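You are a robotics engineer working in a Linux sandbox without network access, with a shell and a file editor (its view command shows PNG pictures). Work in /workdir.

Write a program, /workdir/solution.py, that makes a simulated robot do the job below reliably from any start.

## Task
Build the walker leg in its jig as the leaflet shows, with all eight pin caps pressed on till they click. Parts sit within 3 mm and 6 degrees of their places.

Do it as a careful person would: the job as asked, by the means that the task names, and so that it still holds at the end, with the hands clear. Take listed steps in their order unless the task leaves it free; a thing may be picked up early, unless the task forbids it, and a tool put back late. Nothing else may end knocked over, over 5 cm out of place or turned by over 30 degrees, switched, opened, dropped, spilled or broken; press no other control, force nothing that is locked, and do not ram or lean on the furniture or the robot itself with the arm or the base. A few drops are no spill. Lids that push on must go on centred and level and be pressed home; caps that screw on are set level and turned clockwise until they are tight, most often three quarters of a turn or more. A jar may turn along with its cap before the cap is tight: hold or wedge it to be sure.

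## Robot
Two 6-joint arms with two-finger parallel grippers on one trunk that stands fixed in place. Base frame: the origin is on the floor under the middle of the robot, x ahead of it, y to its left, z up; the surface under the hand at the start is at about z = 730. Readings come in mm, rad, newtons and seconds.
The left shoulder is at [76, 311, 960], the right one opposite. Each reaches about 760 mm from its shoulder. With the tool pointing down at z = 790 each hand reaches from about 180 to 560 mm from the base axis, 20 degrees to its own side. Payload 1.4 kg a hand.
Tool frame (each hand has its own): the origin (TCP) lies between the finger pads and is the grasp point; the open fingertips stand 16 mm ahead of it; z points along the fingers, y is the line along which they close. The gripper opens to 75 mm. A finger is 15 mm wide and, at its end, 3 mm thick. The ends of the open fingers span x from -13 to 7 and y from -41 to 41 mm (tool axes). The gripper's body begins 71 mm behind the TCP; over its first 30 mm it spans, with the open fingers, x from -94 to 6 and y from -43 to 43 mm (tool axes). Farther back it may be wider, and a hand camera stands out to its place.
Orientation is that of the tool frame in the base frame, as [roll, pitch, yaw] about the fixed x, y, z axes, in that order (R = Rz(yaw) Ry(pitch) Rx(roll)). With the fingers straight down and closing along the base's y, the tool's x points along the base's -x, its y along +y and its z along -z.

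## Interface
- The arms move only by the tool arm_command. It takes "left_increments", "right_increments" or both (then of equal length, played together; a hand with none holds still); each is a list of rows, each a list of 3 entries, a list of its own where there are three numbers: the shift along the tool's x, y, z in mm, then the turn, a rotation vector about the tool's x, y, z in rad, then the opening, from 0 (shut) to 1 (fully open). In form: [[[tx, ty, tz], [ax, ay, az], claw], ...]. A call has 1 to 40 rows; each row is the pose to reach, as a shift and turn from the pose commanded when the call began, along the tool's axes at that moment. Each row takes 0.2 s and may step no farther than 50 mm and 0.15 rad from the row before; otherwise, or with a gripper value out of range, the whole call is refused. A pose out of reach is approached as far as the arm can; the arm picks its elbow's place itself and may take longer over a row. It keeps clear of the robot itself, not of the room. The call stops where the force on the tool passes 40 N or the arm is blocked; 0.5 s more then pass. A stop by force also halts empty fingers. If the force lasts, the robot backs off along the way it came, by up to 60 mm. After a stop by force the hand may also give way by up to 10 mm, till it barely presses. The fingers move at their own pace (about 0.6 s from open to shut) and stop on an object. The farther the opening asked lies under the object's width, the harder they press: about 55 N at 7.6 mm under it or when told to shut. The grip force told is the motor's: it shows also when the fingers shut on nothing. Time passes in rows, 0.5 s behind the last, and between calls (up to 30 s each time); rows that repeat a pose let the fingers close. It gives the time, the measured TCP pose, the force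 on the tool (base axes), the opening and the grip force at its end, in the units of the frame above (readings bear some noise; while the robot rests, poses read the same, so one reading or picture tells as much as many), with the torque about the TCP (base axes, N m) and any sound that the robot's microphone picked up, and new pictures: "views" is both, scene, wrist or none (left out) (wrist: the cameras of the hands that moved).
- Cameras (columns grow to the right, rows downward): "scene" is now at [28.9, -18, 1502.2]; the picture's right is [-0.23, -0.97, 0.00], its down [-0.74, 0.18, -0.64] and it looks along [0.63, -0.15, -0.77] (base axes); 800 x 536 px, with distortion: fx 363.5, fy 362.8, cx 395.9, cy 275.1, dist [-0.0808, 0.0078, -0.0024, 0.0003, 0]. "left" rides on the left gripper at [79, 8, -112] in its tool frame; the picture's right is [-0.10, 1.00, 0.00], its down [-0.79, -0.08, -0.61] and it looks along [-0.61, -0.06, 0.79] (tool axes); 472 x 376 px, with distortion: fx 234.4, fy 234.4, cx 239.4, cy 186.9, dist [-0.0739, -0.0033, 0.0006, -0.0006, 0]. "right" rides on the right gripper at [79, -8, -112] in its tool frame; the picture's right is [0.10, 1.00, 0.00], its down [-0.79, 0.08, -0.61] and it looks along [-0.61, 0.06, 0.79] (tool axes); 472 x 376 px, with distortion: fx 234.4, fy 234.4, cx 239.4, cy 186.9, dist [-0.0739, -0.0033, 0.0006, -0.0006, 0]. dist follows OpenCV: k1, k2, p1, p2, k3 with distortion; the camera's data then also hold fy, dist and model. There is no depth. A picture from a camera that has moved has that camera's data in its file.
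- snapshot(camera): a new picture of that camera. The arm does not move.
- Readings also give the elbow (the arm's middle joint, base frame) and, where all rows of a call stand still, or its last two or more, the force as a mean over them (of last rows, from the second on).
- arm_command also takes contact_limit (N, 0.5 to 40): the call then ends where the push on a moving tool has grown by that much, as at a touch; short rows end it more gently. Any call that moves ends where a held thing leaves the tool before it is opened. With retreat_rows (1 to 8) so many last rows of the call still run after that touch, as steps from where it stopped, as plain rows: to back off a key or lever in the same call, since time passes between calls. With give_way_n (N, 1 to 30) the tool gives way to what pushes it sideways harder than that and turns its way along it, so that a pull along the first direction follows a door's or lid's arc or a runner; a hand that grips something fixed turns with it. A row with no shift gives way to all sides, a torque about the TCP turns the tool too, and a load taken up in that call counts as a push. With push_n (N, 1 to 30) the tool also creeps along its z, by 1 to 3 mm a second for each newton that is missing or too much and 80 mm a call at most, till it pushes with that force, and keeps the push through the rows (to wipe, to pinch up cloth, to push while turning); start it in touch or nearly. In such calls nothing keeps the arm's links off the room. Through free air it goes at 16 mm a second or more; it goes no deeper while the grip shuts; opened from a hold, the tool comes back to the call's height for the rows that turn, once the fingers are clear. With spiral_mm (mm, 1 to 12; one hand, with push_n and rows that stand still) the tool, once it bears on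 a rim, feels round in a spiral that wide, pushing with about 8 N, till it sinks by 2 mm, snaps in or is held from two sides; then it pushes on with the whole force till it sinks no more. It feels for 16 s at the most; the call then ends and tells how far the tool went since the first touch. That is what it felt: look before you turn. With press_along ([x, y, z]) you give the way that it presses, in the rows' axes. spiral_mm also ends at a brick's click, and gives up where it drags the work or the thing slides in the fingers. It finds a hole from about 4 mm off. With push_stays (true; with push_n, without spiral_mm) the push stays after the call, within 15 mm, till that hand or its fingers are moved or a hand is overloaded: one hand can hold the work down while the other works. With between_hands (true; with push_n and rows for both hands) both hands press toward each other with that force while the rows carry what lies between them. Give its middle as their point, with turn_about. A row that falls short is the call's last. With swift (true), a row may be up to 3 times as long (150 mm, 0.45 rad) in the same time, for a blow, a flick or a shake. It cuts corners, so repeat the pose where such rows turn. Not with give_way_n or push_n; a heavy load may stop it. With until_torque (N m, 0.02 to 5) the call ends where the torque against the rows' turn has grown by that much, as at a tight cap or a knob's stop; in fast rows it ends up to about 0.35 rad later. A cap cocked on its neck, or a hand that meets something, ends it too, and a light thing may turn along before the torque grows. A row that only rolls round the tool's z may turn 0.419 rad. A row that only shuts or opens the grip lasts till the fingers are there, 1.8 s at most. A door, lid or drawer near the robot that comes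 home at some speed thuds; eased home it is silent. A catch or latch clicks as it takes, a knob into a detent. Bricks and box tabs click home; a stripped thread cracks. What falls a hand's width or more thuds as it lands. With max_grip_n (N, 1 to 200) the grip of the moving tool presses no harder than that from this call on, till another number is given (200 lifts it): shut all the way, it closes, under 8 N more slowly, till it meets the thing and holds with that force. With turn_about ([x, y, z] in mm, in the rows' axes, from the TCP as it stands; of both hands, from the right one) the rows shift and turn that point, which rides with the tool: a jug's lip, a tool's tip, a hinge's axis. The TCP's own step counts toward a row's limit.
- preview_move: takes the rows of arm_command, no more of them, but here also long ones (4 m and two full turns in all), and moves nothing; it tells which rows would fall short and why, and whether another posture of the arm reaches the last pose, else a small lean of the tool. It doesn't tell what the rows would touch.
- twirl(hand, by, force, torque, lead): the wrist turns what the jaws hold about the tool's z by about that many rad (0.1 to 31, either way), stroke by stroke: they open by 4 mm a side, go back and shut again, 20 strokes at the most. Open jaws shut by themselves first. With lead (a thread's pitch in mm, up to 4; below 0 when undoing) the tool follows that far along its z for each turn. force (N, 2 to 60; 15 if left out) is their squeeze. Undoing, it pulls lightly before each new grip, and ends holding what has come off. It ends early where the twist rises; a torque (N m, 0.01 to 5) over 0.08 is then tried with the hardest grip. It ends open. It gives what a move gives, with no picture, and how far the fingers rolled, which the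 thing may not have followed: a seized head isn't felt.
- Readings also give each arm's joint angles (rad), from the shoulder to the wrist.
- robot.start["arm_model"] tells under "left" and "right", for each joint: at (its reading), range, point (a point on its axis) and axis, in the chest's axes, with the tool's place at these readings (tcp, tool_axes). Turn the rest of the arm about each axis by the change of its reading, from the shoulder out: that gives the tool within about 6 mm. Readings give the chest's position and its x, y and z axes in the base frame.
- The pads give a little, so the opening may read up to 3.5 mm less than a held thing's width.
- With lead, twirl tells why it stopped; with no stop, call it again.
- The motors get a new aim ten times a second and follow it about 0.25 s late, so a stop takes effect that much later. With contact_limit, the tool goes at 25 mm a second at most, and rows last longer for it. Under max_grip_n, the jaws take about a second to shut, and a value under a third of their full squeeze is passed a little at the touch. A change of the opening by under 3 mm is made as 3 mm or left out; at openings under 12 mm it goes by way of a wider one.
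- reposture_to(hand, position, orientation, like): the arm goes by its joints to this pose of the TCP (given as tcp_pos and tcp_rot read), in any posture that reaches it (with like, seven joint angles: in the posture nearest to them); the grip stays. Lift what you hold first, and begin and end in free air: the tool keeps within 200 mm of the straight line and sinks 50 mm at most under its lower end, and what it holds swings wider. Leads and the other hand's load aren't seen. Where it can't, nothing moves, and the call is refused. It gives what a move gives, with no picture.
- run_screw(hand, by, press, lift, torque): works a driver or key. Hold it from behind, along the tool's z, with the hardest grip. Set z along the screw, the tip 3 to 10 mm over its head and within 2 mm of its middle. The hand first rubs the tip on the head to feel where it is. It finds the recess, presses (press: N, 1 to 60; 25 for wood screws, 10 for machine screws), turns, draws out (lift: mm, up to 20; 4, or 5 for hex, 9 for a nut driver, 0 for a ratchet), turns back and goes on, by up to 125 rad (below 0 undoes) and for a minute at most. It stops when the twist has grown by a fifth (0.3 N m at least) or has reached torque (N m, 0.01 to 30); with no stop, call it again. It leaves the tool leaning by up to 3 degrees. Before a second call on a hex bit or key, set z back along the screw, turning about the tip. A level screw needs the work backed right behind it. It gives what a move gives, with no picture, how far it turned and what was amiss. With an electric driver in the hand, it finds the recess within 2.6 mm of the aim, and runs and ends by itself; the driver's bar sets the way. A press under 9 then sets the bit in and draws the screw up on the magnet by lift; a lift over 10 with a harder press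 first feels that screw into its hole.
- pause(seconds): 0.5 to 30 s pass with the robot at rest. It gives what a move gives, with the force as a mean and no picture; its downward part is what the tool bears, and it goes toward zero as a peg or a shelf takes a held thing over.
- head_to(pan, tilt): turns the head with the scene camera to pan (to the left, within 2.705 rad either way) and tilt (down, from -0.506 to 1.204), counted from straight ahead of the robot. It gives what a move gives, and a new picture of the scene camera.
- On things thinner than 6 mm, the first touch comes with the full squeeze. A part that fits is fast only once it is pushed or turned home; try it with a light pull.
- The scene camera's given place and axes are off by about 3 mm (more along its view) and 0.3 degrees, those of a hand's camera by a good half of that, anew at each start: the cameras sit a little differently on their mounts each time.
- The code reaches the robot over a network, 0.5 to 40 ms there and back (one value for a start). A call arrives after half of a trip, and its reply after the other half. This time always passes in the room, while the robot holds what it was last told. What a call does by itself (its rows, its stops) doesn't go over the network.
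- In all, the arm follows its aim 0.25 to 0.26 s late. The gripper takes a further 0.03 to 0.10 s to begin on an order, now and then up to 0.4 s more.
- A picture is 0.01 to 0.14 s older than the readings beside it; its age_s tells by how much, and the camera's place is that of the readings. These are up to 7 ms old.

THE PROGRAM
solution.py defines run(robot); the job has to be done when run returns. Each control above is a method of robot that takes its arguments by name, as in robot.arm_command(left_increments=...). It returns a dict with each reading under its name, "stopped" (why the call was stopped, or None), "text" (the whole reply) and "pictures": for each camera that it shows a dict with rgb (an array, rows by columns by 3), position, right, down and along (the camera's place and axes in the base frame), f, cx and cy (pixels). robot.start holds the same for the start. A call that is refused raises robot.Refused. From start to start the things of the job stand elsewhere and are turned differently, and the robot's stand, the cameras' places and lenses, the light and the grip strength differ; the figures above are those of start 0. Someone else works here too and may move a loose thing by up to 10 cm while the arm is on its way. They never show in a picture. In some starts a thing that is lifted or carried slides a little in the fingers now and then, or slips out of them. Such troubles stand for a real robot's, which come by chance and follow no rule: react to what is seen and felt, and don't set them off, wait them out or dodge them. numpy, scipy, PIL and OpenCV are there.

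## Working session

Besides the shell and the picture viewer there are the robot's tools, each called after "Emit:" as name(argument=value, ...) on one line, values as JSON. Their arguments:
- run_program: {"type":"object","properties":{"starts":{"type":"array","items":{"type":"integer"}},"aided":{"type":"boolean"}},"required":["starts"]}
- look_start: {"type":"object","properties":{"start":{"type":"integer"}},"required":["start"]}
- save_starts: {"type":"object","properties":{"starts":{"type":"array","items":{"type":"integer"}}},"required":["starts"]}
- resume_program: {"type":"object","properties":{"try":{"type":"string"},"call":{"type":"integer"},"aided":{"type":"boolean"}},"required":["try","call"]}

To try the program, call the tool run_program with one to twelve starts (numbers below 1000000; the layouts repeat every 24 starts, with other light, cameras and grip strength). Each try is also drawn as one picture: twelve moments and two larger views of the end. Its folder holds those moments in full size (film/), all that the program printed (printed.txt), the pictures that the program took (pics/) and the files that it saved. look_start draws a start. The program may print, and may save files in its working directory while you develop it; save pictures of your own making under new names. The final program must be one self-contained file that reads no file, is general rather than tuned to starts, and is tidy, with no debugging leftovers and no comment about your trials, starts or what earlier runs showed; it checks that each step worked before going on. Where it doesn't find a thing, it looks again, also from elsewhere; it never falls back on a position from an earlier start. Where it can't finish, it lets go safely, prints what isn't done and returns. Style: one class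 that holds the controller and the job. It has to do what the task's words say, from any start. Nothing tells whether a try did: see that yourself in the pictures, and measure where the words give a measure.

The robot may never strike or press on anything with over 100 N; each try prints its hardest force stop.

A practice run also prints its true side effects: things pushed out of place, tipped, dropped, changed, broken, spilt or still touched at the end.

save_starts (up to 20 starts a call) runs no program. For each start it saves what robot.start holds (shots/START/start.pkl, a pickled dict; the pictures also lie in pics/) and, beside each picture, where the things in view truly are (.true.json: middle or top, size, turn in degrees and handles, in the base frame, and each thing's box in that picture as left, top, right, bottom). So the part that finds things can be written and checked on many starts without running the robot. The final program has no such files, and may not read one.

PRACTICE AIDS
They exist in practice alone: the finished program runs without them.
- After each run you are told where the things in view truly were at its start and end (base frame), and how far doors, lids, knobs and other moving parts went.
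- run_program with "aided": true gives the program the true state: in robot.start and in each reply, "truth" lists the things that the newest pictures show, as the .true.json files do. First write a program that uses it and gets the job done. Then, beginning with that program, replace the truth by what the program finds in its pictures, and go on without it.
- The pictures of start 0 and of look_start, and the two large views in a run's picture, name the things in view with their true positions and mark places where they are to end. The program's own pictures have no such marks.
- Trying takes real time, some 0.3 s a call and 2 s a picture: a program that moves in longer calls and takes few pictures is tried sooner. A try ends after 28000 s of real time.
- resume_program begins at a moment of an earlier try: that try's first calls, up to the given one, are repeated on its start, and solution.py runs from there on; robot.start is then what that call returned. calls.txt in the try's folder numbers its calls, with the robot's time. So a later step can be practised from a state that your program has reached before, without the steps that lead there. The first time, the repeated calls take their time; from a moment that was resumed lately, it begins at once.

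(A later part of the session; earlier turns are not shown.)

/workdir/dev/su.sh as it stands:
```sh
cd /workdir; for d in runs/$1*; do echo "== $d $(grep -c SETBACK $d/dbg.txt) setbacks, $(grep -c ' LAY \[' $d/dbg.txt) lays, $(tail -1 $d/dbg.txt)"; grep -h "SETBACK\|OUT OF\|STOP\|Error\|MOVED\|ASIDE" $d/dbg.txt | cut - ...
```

Emit:
run_program(starts=[314159,271828,161803,141421,577215,693147,223606,866025,434294,707106,918273,802701])

```text
start 314159: the program ran to its end; ended at 789 s after 452 calls; force stops 0; side effects: none; picture: runs/044_start314159/film.png
truly, at the start (base frame, mm): leg jig middle [392.0, 8.0, 751.0], turned -90.0 degrees; hip block middle [468.0, 206.0, 758.0], turned 104.0 degrees; knee block middle [599.0, 343.0, 756.0], turned 67.0 degrees; foot block middle [441.0, 303.0, 758.0], turned 180.0 degrees; foot sole middle [272.0, -37.0, 750.0], turned 139.0 degrees; thigh link middle [303.0, 198.0, 746.0], turned 161.0 degrees; thigh link middle [594.0, 4.0, 744.0], turned 112.0 degrees; shin link middle [297.0, 261.0, 746.0], turned 174.0 degrees; shin link middle [549.0, -127.0, 746.0], turned -5.0 degrees; pin cap middle [279.0, -289.0, 748.0], turned 112.0 degrees; pin cap middle [514.0, 43.0, 748.0], turned 177.0 degrees; pin cap middle [578.0, -230.0, 748.0], turned -102.0 degrees; pin cap middle [369.0, -327.0, 748.0], turned -17.0 degrees; pin cap middle [413.0, -251.0, 748.0], turned 58.0 degrees; pin cap middle [463.0, -180.0, 748.0], turned -36.0 degrees; pin cap middle [274.0, -257.0, 748.0], turned -132.0 degrees
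truly, at the end (base frame, mm): leg jig middle [392.0, 8.0, 751.0], turned -90.0 degrees; hip block middle [381.0, 110.0, 771.0], turned -90.0 degrees; knee block middle [407.0, 12.0, 771.0], turned 90.0 degrees; foot block middle [393.0, -98.0, 771.0], turned -90.0 degrees; foot sole middle [394.0, -118.0, 763.0], turned -90.0 degrees; thigh link middle [378.0, 62.0, 775.0], turned 110.0 degrees; thigh link middle [411.0, 62.0, 775.0], turned -70.0 degrees; shin link middle [377.0, -46.0, 775.0], turned 73.0 degrees; shin link middle [411.0, -46.0, 775.0], turned 73.0 degrees; pin cap middle [424.0, -3.0, 785.0], turned -175.0 degrees; pin cap middle [398.0, 97.0, 785.0], turned 75.0 degrees; pin cap middle [364.0, -89.0, 785.0], turned 158.0 degrees; pin cap middle [424.0, 27.0, 785.0], turned 134.0 degrees; pin cap middle [398.0, -89.0, 785.0], turned -30.0 degrees; pin cap middle [390.0, 27.0, 785.0], turned -107.0 degrees; pin cap middle [390.0, -3.0, 785.0], turned 126.0 degrees
The leg is built and all eight caps clicked.

start 271828: the program ran to its end; ended at 850 s after 523 calls; force stops 0; side effects: none; picture: runs/044_start271828/film.png
truly, at the start (base frame, mm): leg jig middle [392.0, -92.0, 751.0], turned -90.0 degrees; hip block middle [480.0, 281.0, 753.0], turned -102.0 degrees; knee block middle [557.0, 141.0, 758.0], turned -100.0 degrees; foot block middle [568.0, 2.0, 758.0], turned -119.0 degrees; foot sole middle [423.0, -349.0, 750.0], turned 124.0 degrees; thigh link middle [288.0, 147.0, 746.0], turned 64.0 degrees; thigh link middle [370.0, 231.0, 746.0], turned 4.0 degrees; shin link middle [462.0, 177.0, 746.0], turned 79.0 degrees; shin link middle [532.0, -219.0, 746.0], turned 61.0 degrees; pin cap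 middle [259.0, -368.0, 736.0], turned 177.0 degrees; pin cap middle [294.0, -411.0, 748.0], turned -155.0 degrees; pin cap middle [525.0, -292.0, 748.0], turned 33.0 degrees; pin cap middle [530.0, -392.0, 748.0], turned -33.0 degrees; pin cap middle [587.0, -166.0, 748.0], turned 74.0 degrees; pin cap middle [284.0, -248.0, 748.0], turned 120.0 degrees; pin cap middle [331.0, -459.0, 736.0], turned -52.0 degrees
truly, at the end (base frame, mm): leg jig middle [392.0, -92.0, 751.0], turned -90.0 degrees; hip block middle [381.0, 11.0, 771.0], turned -90.0 degrees; knee block middle [407.0, -88.0, 771.0], turned -90.0 degrees; foot block middle [393.0, -198.0, 771.0], turned -90.0 degrees; foot sole middle [394.0, -218.0, 763.0], turned -91.0 degrees; thigh link middle [378.0, -38.0, 775.0], turned 111.0 degrees; thigh link middle [411.0, -38.0, 775.0], turned -69.0 degrees; shin link middle [411.0, -146.0, 775.0], turned -107.0 degrees; shin link middle [377.0, -146.0, 775.0], turned 73.0 degrees; pin cap middle [398.0, -189.0, 785.0], turned 146.0 degrees; pin cap middle [364.0, -189.0, 785.0], turned -76.0 degrees; pin cap middle [364.0, -3.0, 785.0], turned -112.0 degrees; pin cap middle [390.0, -103.0, 785.0], turned 84.0 degrees; pin cap middle [424.0, -73.0, 785.0], turned 88.0 degrees; pin cap middle [390.0, -73.0, 785.0], turned -179.0 degrees; pin cap middle [424.0, -103.0, 785.0], turned -113.0 degrees
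Setback: the thigh did not go in.
Setback: the shin did not go in.
Setback: the shin did not go in.
Setback: the shin did not go in.
Setback: the shin did not go in.
Setback: the cap did not go in.
The leg is built and all eight caps clicked.

start 161803: the program ran to its end; ended at 840 s after 472 calls; force stops 0; side effects: none; picture: runs/044_start161803/film.png
truly, at the start (base frame, mm): leg jig middle [442.0, -42.0, 751.0], turned -90.0 degrees; hip block middle [616.0, 305.0, 758.0], turned -19.0 degrees; knee block middle [554.0, -38.0, 758.0], turned -117.0 degrees; foot block middle [653.0, 14.0, 753.0], turned -176.0 degrees; foot sole middle [548.0, 74.0, 750.0], turned 25.0 degrees; thigh link middle [333.0, 225.0, 746.0], turned -176.0 degrees; thigh link middle [464.0, 166.0, 746.0], turned 15.0 degrees; shin link middle [413.0, 304.0, 746.0], turned -75.0 degrees; shin link middle [315.0, -177.0, 744.0], turned 107.0 degrees; pin cap middle [340.0, -51.0, 748.0], turned -16.0 degrees; pin cap middle [316.0, -399.0, 736.0], turned -28.0 degrees; pin cap middle [593.0, -221.0, 748.0], turned -32.0 degrees; pin cap middle [600.0, -312.0, 748.0], turned -20.0 degrees; pin cap middle [596.0, -350.0, 748.0], turned 84.0 degrees; pin cap middle [519.0, -243.0, 748.0], turned 91.0 degrees; pin cap middle [331.0, -17.0, 748.0], turned -39.0 degrees
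truly, at the end (base frame, mm): leg jig middle [442.0, -42.0, 751.0], turned -90.0 degrees; hip block middle [432.0, 60.0, 771.0], turned -90.0 degrees; knee block middle [458.0, -38.0, 771.0], turned -90.0 degrees; foot block middle [444.0, -148.0, 771.0], turned -91.0 degrees; foot sole middle [444.0, -168.0, 763.0], turned -90.0 degrees; thigh link middle [461.0, 12.0, 775.0], turned 110.0 degrees; thigh link middle [428.0, 12.0, 775.0], turned -70.0 degrees; shin link middle [427.0, -96.0, 775.0], turned -107.0 degrees; shin link middle [461.0, -96.0, 775.0], turned -107.0 degrees; pin cap middle [414.0, -139.0, 785.0], turned -32.0 degrees; pin cap middle [475.0, -53.0, 785.0], turned -147.0 degrees; pin cap middle [449.0, 47.0, 785.0], turned -32.0 degrees; pin cap middle [415.0, 47.0, 785.0], turned -34.0 degrees; pin cap middle [475.0, -23.0, 785.0], turned 68.0 degrees; pin cap middle [441.0, -53.0, 785.0], turned 111.0 degrees; pin cap middle [448.0, -139.0, 785.0], turned -50.0 degrees
Setback: the foot did not go in.
The leg is built and all eight caps clicked.

start 141421: the program ran to its end; ended at 831 s after 492 calls; force stops 0; side effects: none; picture: runs/044_start141421/film.png
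truly, at the start (base frame, mm): leg jig middle [442.0, 8.0, 751.0], turned -90.0 degrees; hip block middle [615.0, 382.0, 752.0], turned 94.0 degrees; knee block middle [630.0, 115.0, 758.0], turned -135.0 degrees; foot block middle [326.0, 96.0, 758.0], turned 15.0 degrees; foot sole middle [613.0, -47.0, 750.0], turned 78.0 degrees; thigh link middle [365.0, 299.0, 746.0], turned 53.0 degrees; thigh link middle [509.0, 208.0, 746.0], turned 148.0 degrees; shin link middle [489.0, 359.0, 746.0], turned -21.0 degrees; shin link middle [558.0, -191.0, 746.0], turned 4.0 degrees; pin cap middle [321.0, -323.0, 748.0], turned 173.0 degrees; pin cap middle [451.0, -300.0, 748.0], turned 26.0 degrees; pin cap middle [639.0, -232.0, 748.0], turned 136.0 degrees; pin cap middle [534.0, -306.0, 748.0], turned 142.0 degrees; pin cap middle [601.0, -154.0, 748.0], turned 34.0 degrees; pin cap middle [489.0, -318.0, 748.0], turned -62.0 degrees; pin cap middle [366.0, -246.0, 748.0], turned 166.0 degrees
truly, at the end (base frame, mm): leg jig middle [442.0, 8.0, 751.0], turned -90.0 degrees; hip block middle [431.0, 110.0, 771.0], turned -90.0 degrees; knee block middle [457.0, 12.0, 771.0], turned -90.0 degrees; foot block middle [443.0, -98.0, 771.0], turned -89.0 degrees; foot sole middle [444.0, -118.0, 763.0], turned -90.0 degrees; thigh link middle [461.0, 62.0, 775.0], turned -70.0 degrees; thigh link middle [427.0, 62.0, 775.0], turned 110.0 degrees; shin link middle [461.0, -46.0, 775.0], turned 73.0 degrees; shin link middle [427.0, -46.0, 775.0], turned 73.0 degrees; pin cap middle [440.0, -3.0, 785.0], turned -38.0 degrees; pin cap middle [414.0, 97.0, 785.0], turned 87.0 degrees; pin cap middle [414.0, -89.0, 785.0], turned 76.0 degrees; pin cap middle [440.0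, 27.0, 785.0], turned 41.0 degrees; pin cap middle [448.0, 97.0, 785.0], turned 73.0 degrees; pin cap middle [474.0, -3.0, 785.0], turned 87.0 degrees; pin cap middle [474.0, 27.0, 785.0], turned -14.0 degrees
Setback: the cap did not go in.
The leg is built and all eight caps clicked.

start 577215: the program ran to its end; ended at 871 s after 490 calls; force stops 0; side effects: none; picture: runs/044_start577215/film.png
truly, at the start (base frame, mm): leg jig middle [331.0, -13.0, 751.0], turned 91.0 degrees; hip block middle [328.0, 319.0, 756.0], turned 137.0 degrees; knee block middle [511.0, 173.0, 758.0], turned 70.0 degrees; foot block middle [484.0, 69.0, 758.0], turned -86.0 degrees; foot sole middle [534.0, -238.0, 750.0], turned -91.0 degrees; thigh link middle [463.0, 303.0, 746.0], turned 3.0 degrees; thigh link middle [323.0, 190.0, 746.0], turned -126.0 degrees; shin link middle [223.0, 157.0, 746.0], turned 122.0 degrees; shin link middle [432.0, -87.0, 746.0], turned 102.0 degrees; pin cap middle [509.0, -134.0, 748.0], turned 137.0 degrees; pin cap middle [386.0, -262.0, 748.0], turned -130.0 degrees; pin cap middle [400.0, -378.0, 748.0], turned -80.0 degrees; pin cap middle [233.0, -301.0, 748.0], turned -24.0 degrees; pin cap middle [229.0, -59.0, 748.0], turned -114.0 degrees; pin cap middle [262.0, -211.0, 748.0], turned -56.0 degrees; pin cap middle [365.0, -327.0, 748.0], turned -112.0 degrees
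truly, at the end (base frame, mm): leg jig middle [331.0, -13.0, 751.0], turned 91.0 degrees; hip block middle [344.0, -115.0, 771.0], turned 91.0 degrees; knee block middle [316.0, -17.0, 771.0], turned -89.0 degrees; foot block middle [328.0, 93.0, 771.0], turned 91.0 degrees; foot sole middle [327.0, 113.0, 763.0], turned 91.0 degrees; thigh link middle [347.0, -67.0, 775.0], turned -69.0 degrees; thigh link middle [313.0, -67.0, 775.0], turned -69.0 degrees; shin link middle [345.0, 41.0, 775.0], turned -106.0 degrees; shin link middle [311.0, 41.0, 775.0], turned 74.0 degrees; pin cap middle [360.0, -102.0, 785.0], turned 125.0 degrees; pin cap middle [323.0, 84.0, 785.0], turned -157.0 degrees; pin cap middle [334.0, -32.0, 785.0], turned -2.0 degrees; pin cap middle [357.0, 84.0, 785.0], turned -124.0 degrees; pin cap middle [333.0, -2.0, 785.0], turned 38.0 degrees; pin cap middle [299.0, -3.0, 785.0], turned 101.0 degrees; pin cap middle [326.0, -102.0, 785.0], turned -25.0 degrees
Setback: the knee did not go in.
Setback: the knee did not go in.
Setback: the sole did not go in.
The leg is built and all eight caps clicked.

start 693147: the program ran to its end; ended at 820 s after 486 calls; force stops 0; side effects: none; picture: runs/044_start693147/film.png
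truly, at the start (base frame, mm): leg jig middle [342.0, 0.0, 751.0], turned -84.0 degrees; hip block middle [532.0, 105.0, 758.0], turned -58.0 degrees; knee block middle [596.0, 293.0, 757.0], turned -35.0 degrees; foot block middle [266.0, 220.0, 758.0], turned -32.0 degrees; foot sole middle [556.0, -17.0, 750.0], turned -68.0 degrees; thigh link middle [281.0, 320.0, 746.0], turned 13.0 degrees; thigh link middle [473.0, 203.0, 746.0], turned -83.0 degrees; shin link middle [472.0, 335.0, 746.0], turned -178.0 degrees; shin link middle [541.0, -97.0, 746.0], turned 25.0 degrees; pin cap middle [262.0, -309.0, 736.0], turned -1.0 degrees; pin cap middle [455.0, -40.0, 748.0], turned 51.0 degrees; pin cap middle [322.0, -339.0, 748.0], turned -117.0 degrees; pin cap middle [362.0, -308.0, 748.0], turned 146.0 degrees; pin cap middle [533.0, -222.0, 748.0], turned -32.0 degrees; pin cap middle [293.0, -191.0, 748.0], turned 73.0 degrees; pin cap middle [516.0, -282.0, 748.0], turned 40.0 degrees
truly, at the end (base frame, mm): leg jig middle [342.0, 0.0, 751.0], turned -84.0 degrees; hip block middle [320.0, 100.0, 771.0], turned -84.0 degrees; knee block middle [356.0, 5.0, 771.0], turned -84.0 degrees; foot block middle [356.0, -106.0, 771.0], turned -84.0 degrees; foot sole middle [358.0, -126.0, 763.0], turned -84.0 degrees; thigh link middle [355.0, 55.0, 775.0], turned -64.0 degrees; thigh link middle [322.0, 51.0, 775.0], turned 116.0 degrees; shin link middle [333.0, -56.0, 775.0], turned 80.0 degrees; shin link middle [367.0, -52.0, 775.0], turned 80.0 degrees; pin cap middle [372.0, 22.0, 785.0], turned -70.0 degrees; pin cap middle [339.0, 89.0, 785.0], turned 62.0 degrees; pin cap middle [305.0, 85.0, 785.0], turned -167.0 degrees; pin cap middle [338.0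, 18.0, 785.0], turned 81.0 degrees; pin cap middle [341.0, -12.0, 785.0], turned 18.0 degrees; pin cap middle [359.0, -96.0, 785.0], turned 68.0 degrees; pin cap middle [375.0, -8.0, 785.0], turned -81.0 degrees
Setback: the shin did not go in.
Setback: the cap did not go in.
Setback: the cap did not go in.
The leg is built and all eight caps clicked.

start 223606: the program ran to its end; ended at 1420 s after 747 calls; force stops 0; side effects: none; picture: runs/044_start223606/film.png
truly, at the start (base frame, mm): leg jig middle [256.0, -134.0, 751.0], turned 93.0 degrees; hip block middle [500.0, 227.0, 754.0], turned -152.0 degrees; knee block middle [516.0, 60.0, 758.0], turned -62.0 degrees; foot block middle [487.0, -100.0, 758.0], turned 52.0 degrees; foot sole middle [483.0, -340.0, 750.0], turned 5.0 degrees; thigh link middle [279.0, 73.0, 746.0], turned -17.0 degrees; thigh link middle [377.0, -123.0, 746.0], turned 102.0 degrees; shin link middle [407.0, 89.0, 746.0], turned 67.0 degrees; shin link middle [426.0, -465.0, 746.0], turned 174.0 degrees; pin cap middle [354.0, -510.0, 736.0], turned 158.0 degrees; pin cap middle [525.0, -360.0, 748.0], turned -26.0 degrees; pin cap middle [478.0, -223.0, 748.0], turned 59.0 degrees; pin cap middle [576.0, -206.0, 737.0], turned -116.0 degrees; pin cap middle [517.0, -325.0, 748.0], turned 0.0 degrees; pin cap middle [392.0, -365.0, 748.0], turned -121.0 degrees; pin cap middle [486.0, -268.0, 748.0], turned 164.0 degrees
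truly, at the end (base frame, mm): leg jig middle [256.0, -134.0, 751.0], turned 93.0 degrees; hip block middle [272.0, -235.0, 771.0], turned 93.0 degrees; knee block middle [241.0, -138.0, 771.0], turned 93.0 degrees; foot block middle [248.0, -28.0, 771.0], turned 93.0 degrees; foot sole middle [246.0, -8.0, 763.0], turned 93.0 degrees; thigh link middle [240.0, -188.0, 775.0], turned -67.0 degrees; thigh link middle [273.0, -186.0, 775.0], turned -67.0 degrees; shin link middle [233.0, -81.0, 775.0], turned 77.0 degrees; shin link middle [267.0, -79.0, 775.0], turned -103.0 degrees; pin cap middle [254.0, -223.0, 785.0], turned 12.0 degrees; pin cap middle [257.0, -122.0, 785.0], turned -171.0 degrees; pin cap middle [278.0, -35.0, 785.0], turned 149.0 degrees; pin cap middle [244.0, -37.0, 785.0], turned 51.0 degrees; pin cap middle [259.0, -152.0, 785.0], turned -130.0 degrees; pin cap middle [288.0, -221.0, 785.0], turned -29.0 degrees; pin cap middle [225.0, -154.0, 785.0], turned 121.0 degrees
Setback: the cap did not go in.
Setback: the cap did not go in.
Setback: the cap is not in the fingers as it should be.
Setback: the cap is not in the fingers as it should be.
The leg is built and all eight caps clicked.

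start 866025: the program ran to its end; ended at 882 s after 514 calls; force stops 0; side effects: none; picture: runs/044_start866025/film.png
truly, at the start (base frame, mm): leg jig middle [392.0, -92.0, 751.0], turned -90.0 degrees; hip block middle [584.0, -136.0, 758.0], turned 137.0 degrees; knee block middle [602.0, 204.0, 755.0], turned -124.0 degrees; foot block middle [534.0, 19.0, 758.0], turned -86.0 degrees; foot sole middle [604.0, -230.0, 739.0], turned 4.0 degrees; thigh link middle [334.0, 200.0, 746.0], turned 172.0 degrees; thigh link middle [453.0, 145.0, 746.0], turned 112.0 degrees; shin link middle [283.0, 9.0, 746.0], turned 83.0 degrees; shin link middle [530.0, -46.0, 746.0], turned 23.0 degrees; pin cap middle [275.0, -277.0, 748.0], turned 43.0 degrees; pin cap middle [351.0, -436.0, 748.0], turned -141.0 degrees; pin cap middle [358.0, -360.0, 748.0], turned 86.0 degrees; pin cap middle [527.0, -374.0, 748.0], turned 142.0 degrees; pin cap middle [398.0, -373.0, 748.0], turned -15.0 degrees; pin cap middle [452.0, -362.0, 748.0], turned 94.0 degrees; pin cap middle [496.0, -112.0, 748.0], turned -64.0 degrees
truly, at the end (base frame, mm): leg jig middle [392.0, -92.0, 751.0], turned -90.0 degrees; hip block middle [381.0, 11.0, 771.0], turned -90.0 degrees; knee block middle [407.0, -88.0, 771.0], turned -90.0 degrees; foot block middle [393.0, -198.0, 771.0], turned -89.0 degrees; foot sole middle [394.0, -218.0, 763.0], turned -90.0 degrees; thigh link middle [411.0, -38.0, 775.0], turned 111.0 degrees; thigh link middle [377.0, -38.0, 775.0], turned 111.0 degrees; shin link middle [411.0, -146.0, 775.0], turned 73.0 degrees; shin link middle [377.0, -146.0, 775.0], turned 73.0 degrees; pin cap middle [390.0, -73.0, 785.0],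 turned 44.0 degrees; pin cap middle [364.0, -3.0, 785.0], turned 157.0 degrees; pin cap middle [398.0, -189.0, 785.0], turned 121.0 degrees; pin cap middle [364.0, -189.0, 785.0], turned 157.0 degrees; pin cap middle [424.0, -103.0, 785.0], turned 15.0 degrees; pin cap middle [398.0, -3.0, 785.0], turned 32.0 degrees; pin cap middle [424.0, -73.0, 785.0], turned -64.0 degrees
Setback: stopped in row 6 (right hand): the held thing left the tool; the commanded pose is now the measured one.
Setback: the shin did not go in.
Setback: the cap is not where it was.
The leg is built and all eight caps clicked.

start 434294: the program ran to its end; ended at 885 s after 518 calls; force stops 0; side effects: none; picture: runs/044_start434294/film.png
truly, at the start (base frame, mm): leg jig middle [349.0, -21.0, 751.0], turned 89.0 degrees; hip block middle [395.0, 277.0, 758.0], turned 123.0 degrees; knee block middle [474.0, -45.0, 758.0], turned -155.0 degrees; foot block middle [479.0, 60.0, 758.0], turned -9.0 degrees; foot sole middle [549.0, -337.0, 750.0], turned -13.0 degrees; thigh link middle [445.0, 205.0, 746.0], turned 0.0 degrees; thigh link middle [548.0, 325.0, 741.0], turned 154.0 degrees; shin link middle [273.0, 220.0, 746.0], turned -112.0 degrees; shin link middle [604.0, -46.0, 734.0], turned 96.0 degrees; pin cap middle [492.0, -333.0, 748.0], turned -3.0 degrees; pin cap middle [441.0, -237.0, 748.0], turned 46.0 degrees; pin cap middle [600.0, -176.0, 736.0], turned -168.0 degrees; pin cap middle [532.0, -255.0, 748.0], turned -178.0 degrees; pin cap middle [603.0, -241.0, 736.0], turned -172.0 degrees; pin cap middle [417.0, -205.0, 748.0], turned 110.0 degrees; pin cap middle [425.0, -282.0, 748.0], turned 35.0 degrees
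truly, at the end (base frame, mm): leg jig middle [349.0, -21.0, 751.0], turned 89.0 degrees; hip block middle [358.0, -124.0, 771.0], turned 89.0 degrees; knee block middle [334.0, -24.0, 771.0], turned 88.0 degrees; foot block middle [349.0, 86.0, 771.0], turned 89.0 degrees; foot sole middle [349.0, 106.0, 763.0], turned 89.0 degrees; thigh link middle [363.0, -75.0, 775.0], turned -71.0 degrees; thigh link middle [329.0, -74.0, 775.0], turned 109.0 degrees; shin link middle [331.0, 34.0, 775.0], turned 73.0 degrees; shin link middle [365.0, 33.0, 775.0], turned 72.0 degrees; pin cap middle [375.0, -111.0, 785.0], turned -169.0 degrees; pin cap middle [316.0, -39.0, 785.0], turned -60.0 degrees; pin cap middle [317.0, -9.0, 785.0], turned -80.0 degrees; pin cap middle [344.0, 77.0, 785.0], turned -102.0 degrees; pin cap middle [378.0, 76.0, 785.0], turned -83.0 degrees; pin cap middle [341.0, -110.0, 785.0], turned 111.0 degrees; pin cap middle [351.0, -10.0, 785.0], turned 67.0 degrees
Setback: the hip did not go in.
Setback: the thigh is not where it was.
Setback: there is no way to take the shin.
Setback: there is no way to take the shin.
Setback: the cap did not go in.
The leg is built and all eight caps clicked.

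start 707106: the program ran to its end; ended at 803 s after 478 calls; force stops 0; side effects: none; picture: runs/044_start707106/film.png
truly, at the start (base frame, mm): leg jig middle [442.0, -42.0, 751.0], turned -90.0 degrees; hip block middle [474.0, 320.0, 756.0], turned 156.0 degrees; knee block middle [569.0, 294.0, 758.0], turned 77.0 degrees; foot block middle [614.0, 75.0, 758.0], turned -19.0 degrees; foot sole middle [638.0, -56.0, 750.0], turned 148.0 degrees; thigh link middle [346.0, 25.0, 746.0], turned -101.0 degrees; thigh link middle [341.0, 225.0, 746.0], turned -171.0 degrees; shin link middle [433.0, 203.0, 746.0], turned -85.0 degrees; shin link middle [602.0, -353.0, 746.0], turned -5.0 degrees; pin cap middle [506.0, -300.0, 748.0], turned -36.0 degrees; pin cap middle [335.0, -361.0, 748.0], turned 117.0 degrees; pin cap middle [321.0, -231.0, 748.0], turned 175.0 degrees; pin cap middle [412.0, -361.0, 748.0], turned 151.0 degrees; pin cap middle [359.0, -282.0, 748.0], turned 166.0 degrees; pin cap middle [573.0, -135.0, 748.0], turned 107.0 degrees; pin cap middle [488.0, -229.0, 748.0], turned 62.0 degrees
truly, at the end (base frame, mm): leg jig middle [442.0, -42.0, 751.0], turned -90.0 degrees; hip block middle [431.0, 61.0, 771.0], turned -90.0 degrees; knee block middle [457.0, -38.0, 771.0], turned 90.0 degrees; foot block middle [444.0, -148.0, 771.0], turned -90.0 degrees; foot sole middle [444.0, -168.0, 763.0], turned -90.0 degrees; thigh link middle [428.0, 12.0, 775.0], turned -70.0 degrees; thigh link middle [461.0, 12.0, 775.0], turned 110.0 degrees; shin link middle [428.0, -96.0, 775.0], turned -107.0 degrees; shin link middle [461.0, -96.0, 775.0], turned 73.0 degrees; pin cap middle [474.0, -53.0, 785.0],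 turned -157.0 degrees; pin cap middle [440.0, -23.0, 785.0], turned -107.0 degrees; pin cap middle [448.0, 47.0, 785.0], turned 161.0 degrees; pin cap middle [440.0, -53.0, 785.0], turned -112.0 degrees; pin cap middle [449.0, -139.0, 785.0], turned -87.0 degrees; pin cap middle [414.0, 47.0, 785.0], turned 107.0 degrees; pin cap middle [474.0, -23.0, 785.0], turned 76.0 degrees
Setback: the hip did not go in.
Setback: the thigh did not go in.
The leg is built and all eight caps clicked.

start 918273: the program ran to its end; ended at 1102 s after 593 calls; force stops 0; side effects: none; picture: runs/044_start918273/film.png
truly, at the start (base frame, mm): leg jig middle [392.0, -92.0, 751.0], turned -90.0 degrees; hip block middle [584.0, -136.0, 758.0], turned 137.0 degrees; knee block middle [602.0, 204.0, 755.0], turned -124.0 degrees; foot block middle [534.0, 19.0, 758.0], turned -86.0 degrees; foot sole middle [604.0, -230.0, 739.0], turned 4.0 degrees; thigh link middle [334.0, 200.0, 746.0], turned 172.0 degrees; thigh link middle [453.0, 145.0, 746.0], turned 112.0 degrees; shin link middle [283.0, 9.0, 746.0], turned 83.0 degrees; shin link middle [530.0, -46.0, 746.0], turned 23.0 degrees; pin cap middle [275.0, -277.0, 748.0], turned 43.0 degrees; pin cap middle [351.0, -436.0, 748.0], turned -141.0 degrees; pin cap middle [358.0, -360.0, 748.0], turned 86.0 degrees; pin cap middle [527.0, -374.0, 748.0], turned 142.0 degrees; pin cap middle [398.0, -373.0, 748.0], turned -15.0 degrees; pin cap middle [452.0, -362.0, 748.0], turned 94.0 degrees; pin cap middle [496.0, -112.0, 748.0], turned -64.0 degrees
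truly, at the end (base frame, mm): leg jig middle [392.0, -92.0, 751.0], turned -90.0 degrees; hip block middle [381.0, 10.0, 771.0], turned -90.0 degrees; knee block middle [407.0, -88.0, 771.0], turned -91.0 degrees; foot block middle [394.0, -198.0, 771.0], turned -90.0 degrees; foot sole middle [394.0, -218.0, 763.0], turned -91.0 degrees; thigh link middle [411.0, -39.0, 775.0], turned 110.0 degrees; thigh link middle [377.0, -38.0, 775.0], turned 110.0 degrees; shin link middle [411.0, -146.0, 775.0], turned 73.0 degrees; shin link middle [377.0, -146.0, 775.0], turned 73.0 degrees; pin cap middle [364.0, -189.0, 785.0], turned -45.0 degrees; pin cap middle [424.0, -73.0, 785.0], turned 144.0 degrees; pin cap middle [424.0, -103.0, 785.0], turned 9.0 degrees; pin cap middle [364.0, -3.0, 785.0], turned -171.0 degrees; pin cap middle [390.0, -73.0, 785.0], turned -83.0 degrees; pin cap middle [398.0, -3.0, 785.0], turned 33.0 degrees; pin cap middle [390.0, -103.0, 785.0], turned -80.0 degrees
Setback: the sole is not where it was.
Setback: stopped in row 7 (right hand): the arm was blocked (hand on something outside); the commanded pose is now the measured one.
Setback: stopped in row 26 (right hand): the held thing left the tool; the commanded pose is now the measured one.
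The leg is built and all eight caps clicked.

start 802701: the program ran to its end; ended at 997 s after 563 calls; force stops 0; side effects: none; picture: runs/044_start802701/film.png
truly, at the start (base frame, mm): leg jig middle [442.0, 8.0, 751.0], turned -90.0 degrees; hip block middle [605.0, 212.0, 758.0], turned 31.0 degrees; knee block middle [631.0, 344.0, 758.0], turned -68.0 degrees; foot block middle [584.0, 119.0, 758.0], turned -86.0 degrees; foot sole middle [581.0, -132.0, 750.0], turned -152.0 degrees; thigh link middle [417.0, 341.0, 746.0], turned 109.0 degrees; thigh link middle [478.0, 226.0, 746.0], turned -74.0 degrees; shin link middle [308.0, 262.0, 737.0], turned -91.0 degrees; shin link middle [648.0, -76.0, 742.0], turned -101.0 degrees; pin cap middle [542.0, -310.0, 748.0], turned 56.0 degrees; pin cap middle [608.0, -207.0, 748.0], turned -116.0 degrees; pin cap middle [530.0, -75.0, 748.0], turned 48.0 degrees; pin cap middle [444.0, -360.0, 736.0], turned -95.0 degrees; pin cap middle [559.0, -274.0, 748.0], turned 41.0 degrees; pin cap middle [525.0, -17.0, 748.0], turned 141.0 degrees; pin cap middle [578.0, -317.0, 748.0], turned 66.0 degrees
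truly, at the end (base frame, mm): leg jig middle [442.0, 8.0, 751.0], turned -90.0 degrees; hip block middle [431.0, 111.0, 771.0], turned -90.0 degrees; knee block middle [457.0, 12.0, 771.0], turned -90.0 degrees; foot block middle [443.0, -98.0, 771.0], turned -90.0 degrees; foot sole middle [444.0, -118.0, 763.0], turned -90.0 degrees; thigh link middle [427.0, 62.0, 775.0], turned 110.0 degrees; thigh link middle [461.0, 62.0, 775.0], turned 110.0 degrees; shin link middle [461.0, -46.0, 775.0], turned -107.0 degrees; shin link middle [427.0, -46.0, 775.0], turned -107.0 degrees; pin cap middle [474.0, 27.0, 785.0], turned 118.0 degrees; pin cap middle [448.0, 97.0, 785.0], turned 154.0 degrees; pin cap middle [440.0, 27.0, 785.0], turned -85.0 degrees; pin cap middle [474.0, -3.0, 785.0], turned -122.0 degrees; pin cap middle [448.0, -89.0, 785.0], turned -153.0 degrees; pin cap middle [440.0, -3.0, 785.0], turned 159.0 degrees; pin cap middle [414.0, 97.0, 785.0], turned 128.0 degrees
Setback: the thigh is not where it was.
Setback: the cap did not go in.
Setback: the cap did not go in.
The leg is built and all eight caps clicked.
```

```bash
cd /workdir; ls; ls runs | tail -5; bash dev/su.sh 044 30 170 | head -120
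```

```text
build.sh
crop.py
dev
final_v1.py
final_v2.py
mont.py
pics
runs
shots
show_truth.py
solution.py
src
src_old_ctx10
src_old_ctx3
src_old_ctx4
src_old_ctx6
src_old_ctx7
src_old_ctx8
src_old_ctx9
start0
strip.sh
tab.py
044_start693147
044_start707106
044_start802701
044_start866025
044_start918273
== runs/044_start141421 1 setbacks, 2 lays, 492 END filled 16 cpu 78 
307 SETBACK the cap did not go in 
== runs/044_start161803 1 setbacks, 1 lays, 472 END filled 16 cpu 115 
126 SETBACK the foot did not go in 
== runs/044_start223606 4 setbacks, 3 lays, 747 END filled 16 cpu 255 
465 SETBACK the cap did not go in 
475 SETBACK the cap did not go in 
501 ASIDE [280. 160. 753.] 
553 SETBACK the cap is not in the fingers as it should be 
571 ASIDE [260. 160. 753.] 
597 ASIDE [300. 140. 753.] 
624 ASIDE [280.  80. 753.] 
652 SETBACK the cap is not in the fingers as it should be 
== runs/044_start271828 6 setbacks, 1 lays, 523 END filled 16 cpu 75 
187 SETBACK the thigh did not go in 
221 SETBACK the shin did not go in 
231 SETBACK the shin did not go in 
241 SETBACK the shin did not go in 
295 SETBACK the shin did not go in 
386 SETBACK the cap did not go in 
== runs/044_start314159 0 setbacks, 1 lays, 452 END filled 16 cpu 84 
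== runs/044_start434294 5 setbacks, 1 lays, 518 END filled 16 cpu 89 
39 SETBACK the hip did not go in 
163 SETBACK the thigh is not where it was 
238 SETBACK there is no way to take the shin 
249 SETBACK there is no way to take the shin 
404 SETBACK the cap did not go in 
== runs/044_start577215 3 setbacks, 0 lays, 490 END filled 16 cpu 118 
63 SETBACK the knee did not go in 
73 SETBACK the knee did not go in 
168 SETBACK the sole did not go in 
== runs/044_start693147 3 setbacks, 0 lays, 486 END filled 16 cpu 83 
214 SETBACK the shin did not go in 
413 SETBACK the cap did not go in 
447 SETBACK the cap did not go in 
== runs/044_start707106 2 setbacks, 1 lays, 478 END filled 16 cpu 73 
40 SETBACK the hip did not go in 
195 SETBACK the thigh did not go in 
== runs/044_start802701 3 setbacks, 3 lays, 563 END filled 16 cpu 108 
157 SETBACK the thigh is not where it was 
263 ASIDE [396. 240. 756.] 
417 SETBACK the cap did not go in 
428 SETBACK the cap did not go in 
== runs/044_start866025 3 setbacks, 2 lays, 514 END filled 16 cpu 128 
99 SETBACK stopped in row 6 (right hand): the held thing left the tool; the commanded pose is now the measured one 
271 SETBACK the shin did not go in 
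368 SETBACK the cap is not where it was 
== runs/044_start918273 3 setbacks, 8 lays, 593 END filled 16 cpu 179 
114 SETBACK the sole is not where it was 
178 SETBACK stopped in row 7 (right hand): the arm was blocked (hand on something outside); the commanded pose is now the measured one 
222 SETBACK stopped in row 26 (right hand): the held thing left the tool; the commanded pose is now the measured one 
```

```bash
cd /workdir; ls runs/044_start918273 | head; sed -n 1,400p runs/044_start918273/dbg.txt | awk '{n=$1+0} n>=100 && n<=260' | cut -c1-200 | head -120
```

```text
calls.txt
dbg.txt
film
film.png
log.pkl
pics
printed.txt
solution.py
100   hover 13 jig 0.78 n435 chi2 grip 0.84 [0.4 -1.0 13.2|1.08 0.63 -1.39]
102   hover 5 jig 0.77 n448 chi1 grip 0.83 [-1.0 0.9 4.9|0.04 0.48 -0.14]
104   pushed way 1 jig 0.78 n422 chi2 grip 0.84 [0.6 0.3 0.9|-0.47 -0.13 0.02]
108   judge foot 0.90 0.89 n165 jig 0.68 n624 chi2 like 0.59/5207 [1.0 0.3 -0.5|-0.09 -0.29 -0.49]
108 DONE foot 
110 stock sole [ 584. -223.] jig 0.67 n40 chi1: sole[ 598. -228.]0.63/90 cap[ 592. -190.]0.35/0 
110 PICK sole [ 598. -228.] right cost 61.1 lean 22 w 20 LAY 
113   refind 0.20 [-1.7 1.0 0.4|0.01 -0.12 1.98]
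114 SETBACK the sole is not where it was 
116 stock sole [ 598. -228.] jig 0.00 n0: sole[ 620. -144.]0.62/89 
118 stock sole [ 620. -144.] jig 0.00 n0: sole[ 620. -145.]0.72/89 cap[ 614. -176.]0.33/0 sole[ 620. -144.]0.67/90 
118 PICK sole [ 620. -145.] right cost 61.1 lean 38 w 20 LAY 
121   refind 0.74 [-0.1 -0.1 -0.1|-0.30 0.09 -0.10]
123   refind 0.67 [0.1 -0.2 -1.2|0.03 0.04 0.13]
124   at 18 [-0.2 0.1 1.6|0.12 0.19 -0.01]
127   grip 0.59 w 17.4 [-0.5 1.6 -0.6|-0.08 -0.34 0.14]
127 LAY [373. 136. 757.] cost 56.7 
130   slid? 0.52 -> 0.52 [-2.2 -1.3 4.0|0.36 4.52 0.19]
138 stock sole [382. 137.] jig 0.62 n643 chi2: sole[379. 135.]0.49/90 thigh[445. 149.]0.87/0 thigh[326. 203.]0.68/0 sole[378. 135.]0.42/90 
138 PICK sole [379. 135.] left cost 24.3 lean 30 w 20 LAY 
141   refind 0.51 [-1.1 0.9 0.2|-0.08 -0.07 0.17]
143   refind 0.44 [0.2 -0.3 0.1|-0.05 -0.04 -0.18]
144   at 18 [0.2 0.8 -0.2|0.11 0.28 0.11]
147   grip 0.61 w 17.7 [-0.3 1.0 -0.4|-0.04 -0.01 0.04]
147 LAY [518. 142. 747.] cost 21.0 
157 stock sole [520. 136.] jig 0.69 n68 chi2: thigh[445. 149.]0.73/0 sole[525. 127.]0.45/90 sole[525. 127.]0.45/90 
160 stock sole [525. 127.] jig 0.00 n0: thigh[446. 148.]0.69/0 sole[525. 127.]0.47/90 sole[525. 127.]0.41/90 
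162 stock sole [525. 127.] jig 0.00 n0: thigh[446. 149.]0.75/0 sole[526. 128.]0.48/90 sole[526. 128.]0.42/90 
162 PICK sole [526. 128.] right cost 48.9 lean 39 w 27 LAY* 
166   refind 0.50 [0.6 -1.0 0.2|-0.19 0.10 0.05]
168   refind 0.50 [-0.3 0.2 -0.6|-0.09 0.06 0.06]
169   at 18 [0.2 -0.2 -3.2|0.07 0.01 0.23]
173   slid? 0.07 -> 0.13 [-3.8 0.6 -2.6|-5.81 -5.46 -6.08]
173   grip 0.07 w 13.9 [-0.1 0.2 -0.1|0.04 0.03 -0.15]
173 LAY [ 521. -202.  754.] cost 23.5 
176   slid? 0.16 -> 0.29 [-0.8 2.9 -7.5|-20.22 3.12 -0.18]
178 SETBACK stopped in row 7 (right hand): the arm was blocked (hand on something outside); the commanded pose is now the measured one 
179 LAY [ 521. -202.  754.] cost 23.3 
182   slid? 0.18 -> 0.40 [-7.7 -1.2 1.7|-2.17 7.61 31.00]
189 stock sole [ 524. -201.] jig 0.54 n374 chi4: sole[ 517. -217.]0.55/89 cap[ 489. -109.]0.72/0 cap[ 479. -224.]0.31/89 sole[ 517. -217.]0.55/89 
191 stock sole [ 517. -217.] jig 0.65 n423 chi5: sole[ 516. -216.]0.56/90 cap[ 490. -108.]0.76/0 cap[ 508. -213.]0.35/89 sole[ 516. -216.]0.50/90 
191 PICK sole [ 516. -216.] right cost 32.8 lean 23 w 20 LAY 
194   refind 0.58 [0.7 -1.5 0.1|-0.21 -0.22 -0.42]
196   refind 0.55 [0.1 -0.1 -0.3|-0.12 -0.24 -0.07]
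197   at 18 [0.9 -0.0 3.5|0.37 -0.48 -0.14]
198   at 18 [-0.9 0.7 -1.2|-0.23 -0.21 0.21]
201   slid? 0.54 -> 0.55 [-2.2 -1.2 2.1|0.03 2.75 0.09]
201   grip 0.54 w 17.7 [-0.6 1.1 -0.4|-0.01 0.56 0.09]
201 LAY [ 477. -299.  747.] cost 29.1 
211 stock sole [ 482. -304.] jig 0.49 n12: cap[ 521. -369.]0.62/89 cap[ 392. -369.]0.77/0 sole[ 491. -306.]0.57/89 cap[ 446. -358.]0.81/0 sole[ 491. -306.]0.57/89 
211 PICK sole [ 491. -306.] right cost 58.9 lean 20 w 25 LAY* 
214   refind 0.53 [-0.4 -0.2 0.2|0.02 0.22 -0.01]
216   refind 0.54 [0.2 -0.1 -0.1|-0.03 0.14 -0.14]
217   at 18 [-1.1 -1.3 1.0|0.12 -0.16 0.02]
221   slid? 0.13 -> 0.47 [1.4 3.8 4.9|-8.42 -9.71 12.37]
221   grip 0.47 w 17.1 [1.4 3.8 4.9|-8.42 -9.71 12.37]
221 LAY [ 419. -298.  747.] cost 35.0 
222 SETBACK stopped in row 26 (right hand): the held thing left the tool; the commanded pose is now the measured one 
223 width 0.0 of 24.8 
228 stock sole [ 511. -314.] jig 0.53 n23: cap[ 447. -358.]0.63/0 cap[ 517. -368.]0.44/0 sole[ 509. -307.]0.53/179 
230 stock sole [ 509. -307.] jig 0.67 n187 chi1: sole[ 508. -308.]0.67/179 cap[ 521. -371.]0.71/0 cap[ 506. -299.]0.33/0 cap[ 537. -326.]0.36/0 cap[ 471. -292.]0.33/0 sole[ 508. -307.]0.61/179 
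230 PICK sole [ 508. -308.] right cost 86.0 lean 7 w 20 LAY 
234   refind 0.54 [1.4 0.3 0.6|0.11 -0.07 0.39]
236   refind 0.52 [0.7 0.0 0.9|-0.01 -0.12 0.00]
237   at 18 [-0.3 0.0 1.8|0.04 -0.08 -0.05]
240   slid? 0.47 -> 0.49 [-3.5 -0.0 4.8|0.25 1.34 0.19]
240   grip 0.47 w 17.4 [-0.9 0.8 -0.4|-0.06 0.06 0.19]
240 LAY [375. 115. 759.] cost 82.8 
251 stock sole [382. 118.] jig 0.60 n715 chi1: sole[381. 114.]0.58/89 thigh[326. 203.]0.65/0 thigh[445. 149.]0.85/0 sole[380. 114.]0.53/89 
251 PICK sole [381. 114.] left cost 43.4 lean 37 w 20 LAY 
254   refind 0.58 [-1.4 0.3 -0.3|-0.31 0.09 -0.17]
256   refind 0.50 [-0.0 -0.2 -0.5|-0.26 0.09 0.09]
257   at 18 [0.2 2.3 1.5|-0.01 0.30 0.13]
260   slid? 0.48 -> 0.49 [-0.2 0.9 -0.6|-0.12 -1.60 0.01]
260   grip 0.48 w 17.4 [-0.2 0.9 -0.6|-0.04 -0.70 0.04]
260 LAY [ 380. -300.  744.] cost 39.1 
```

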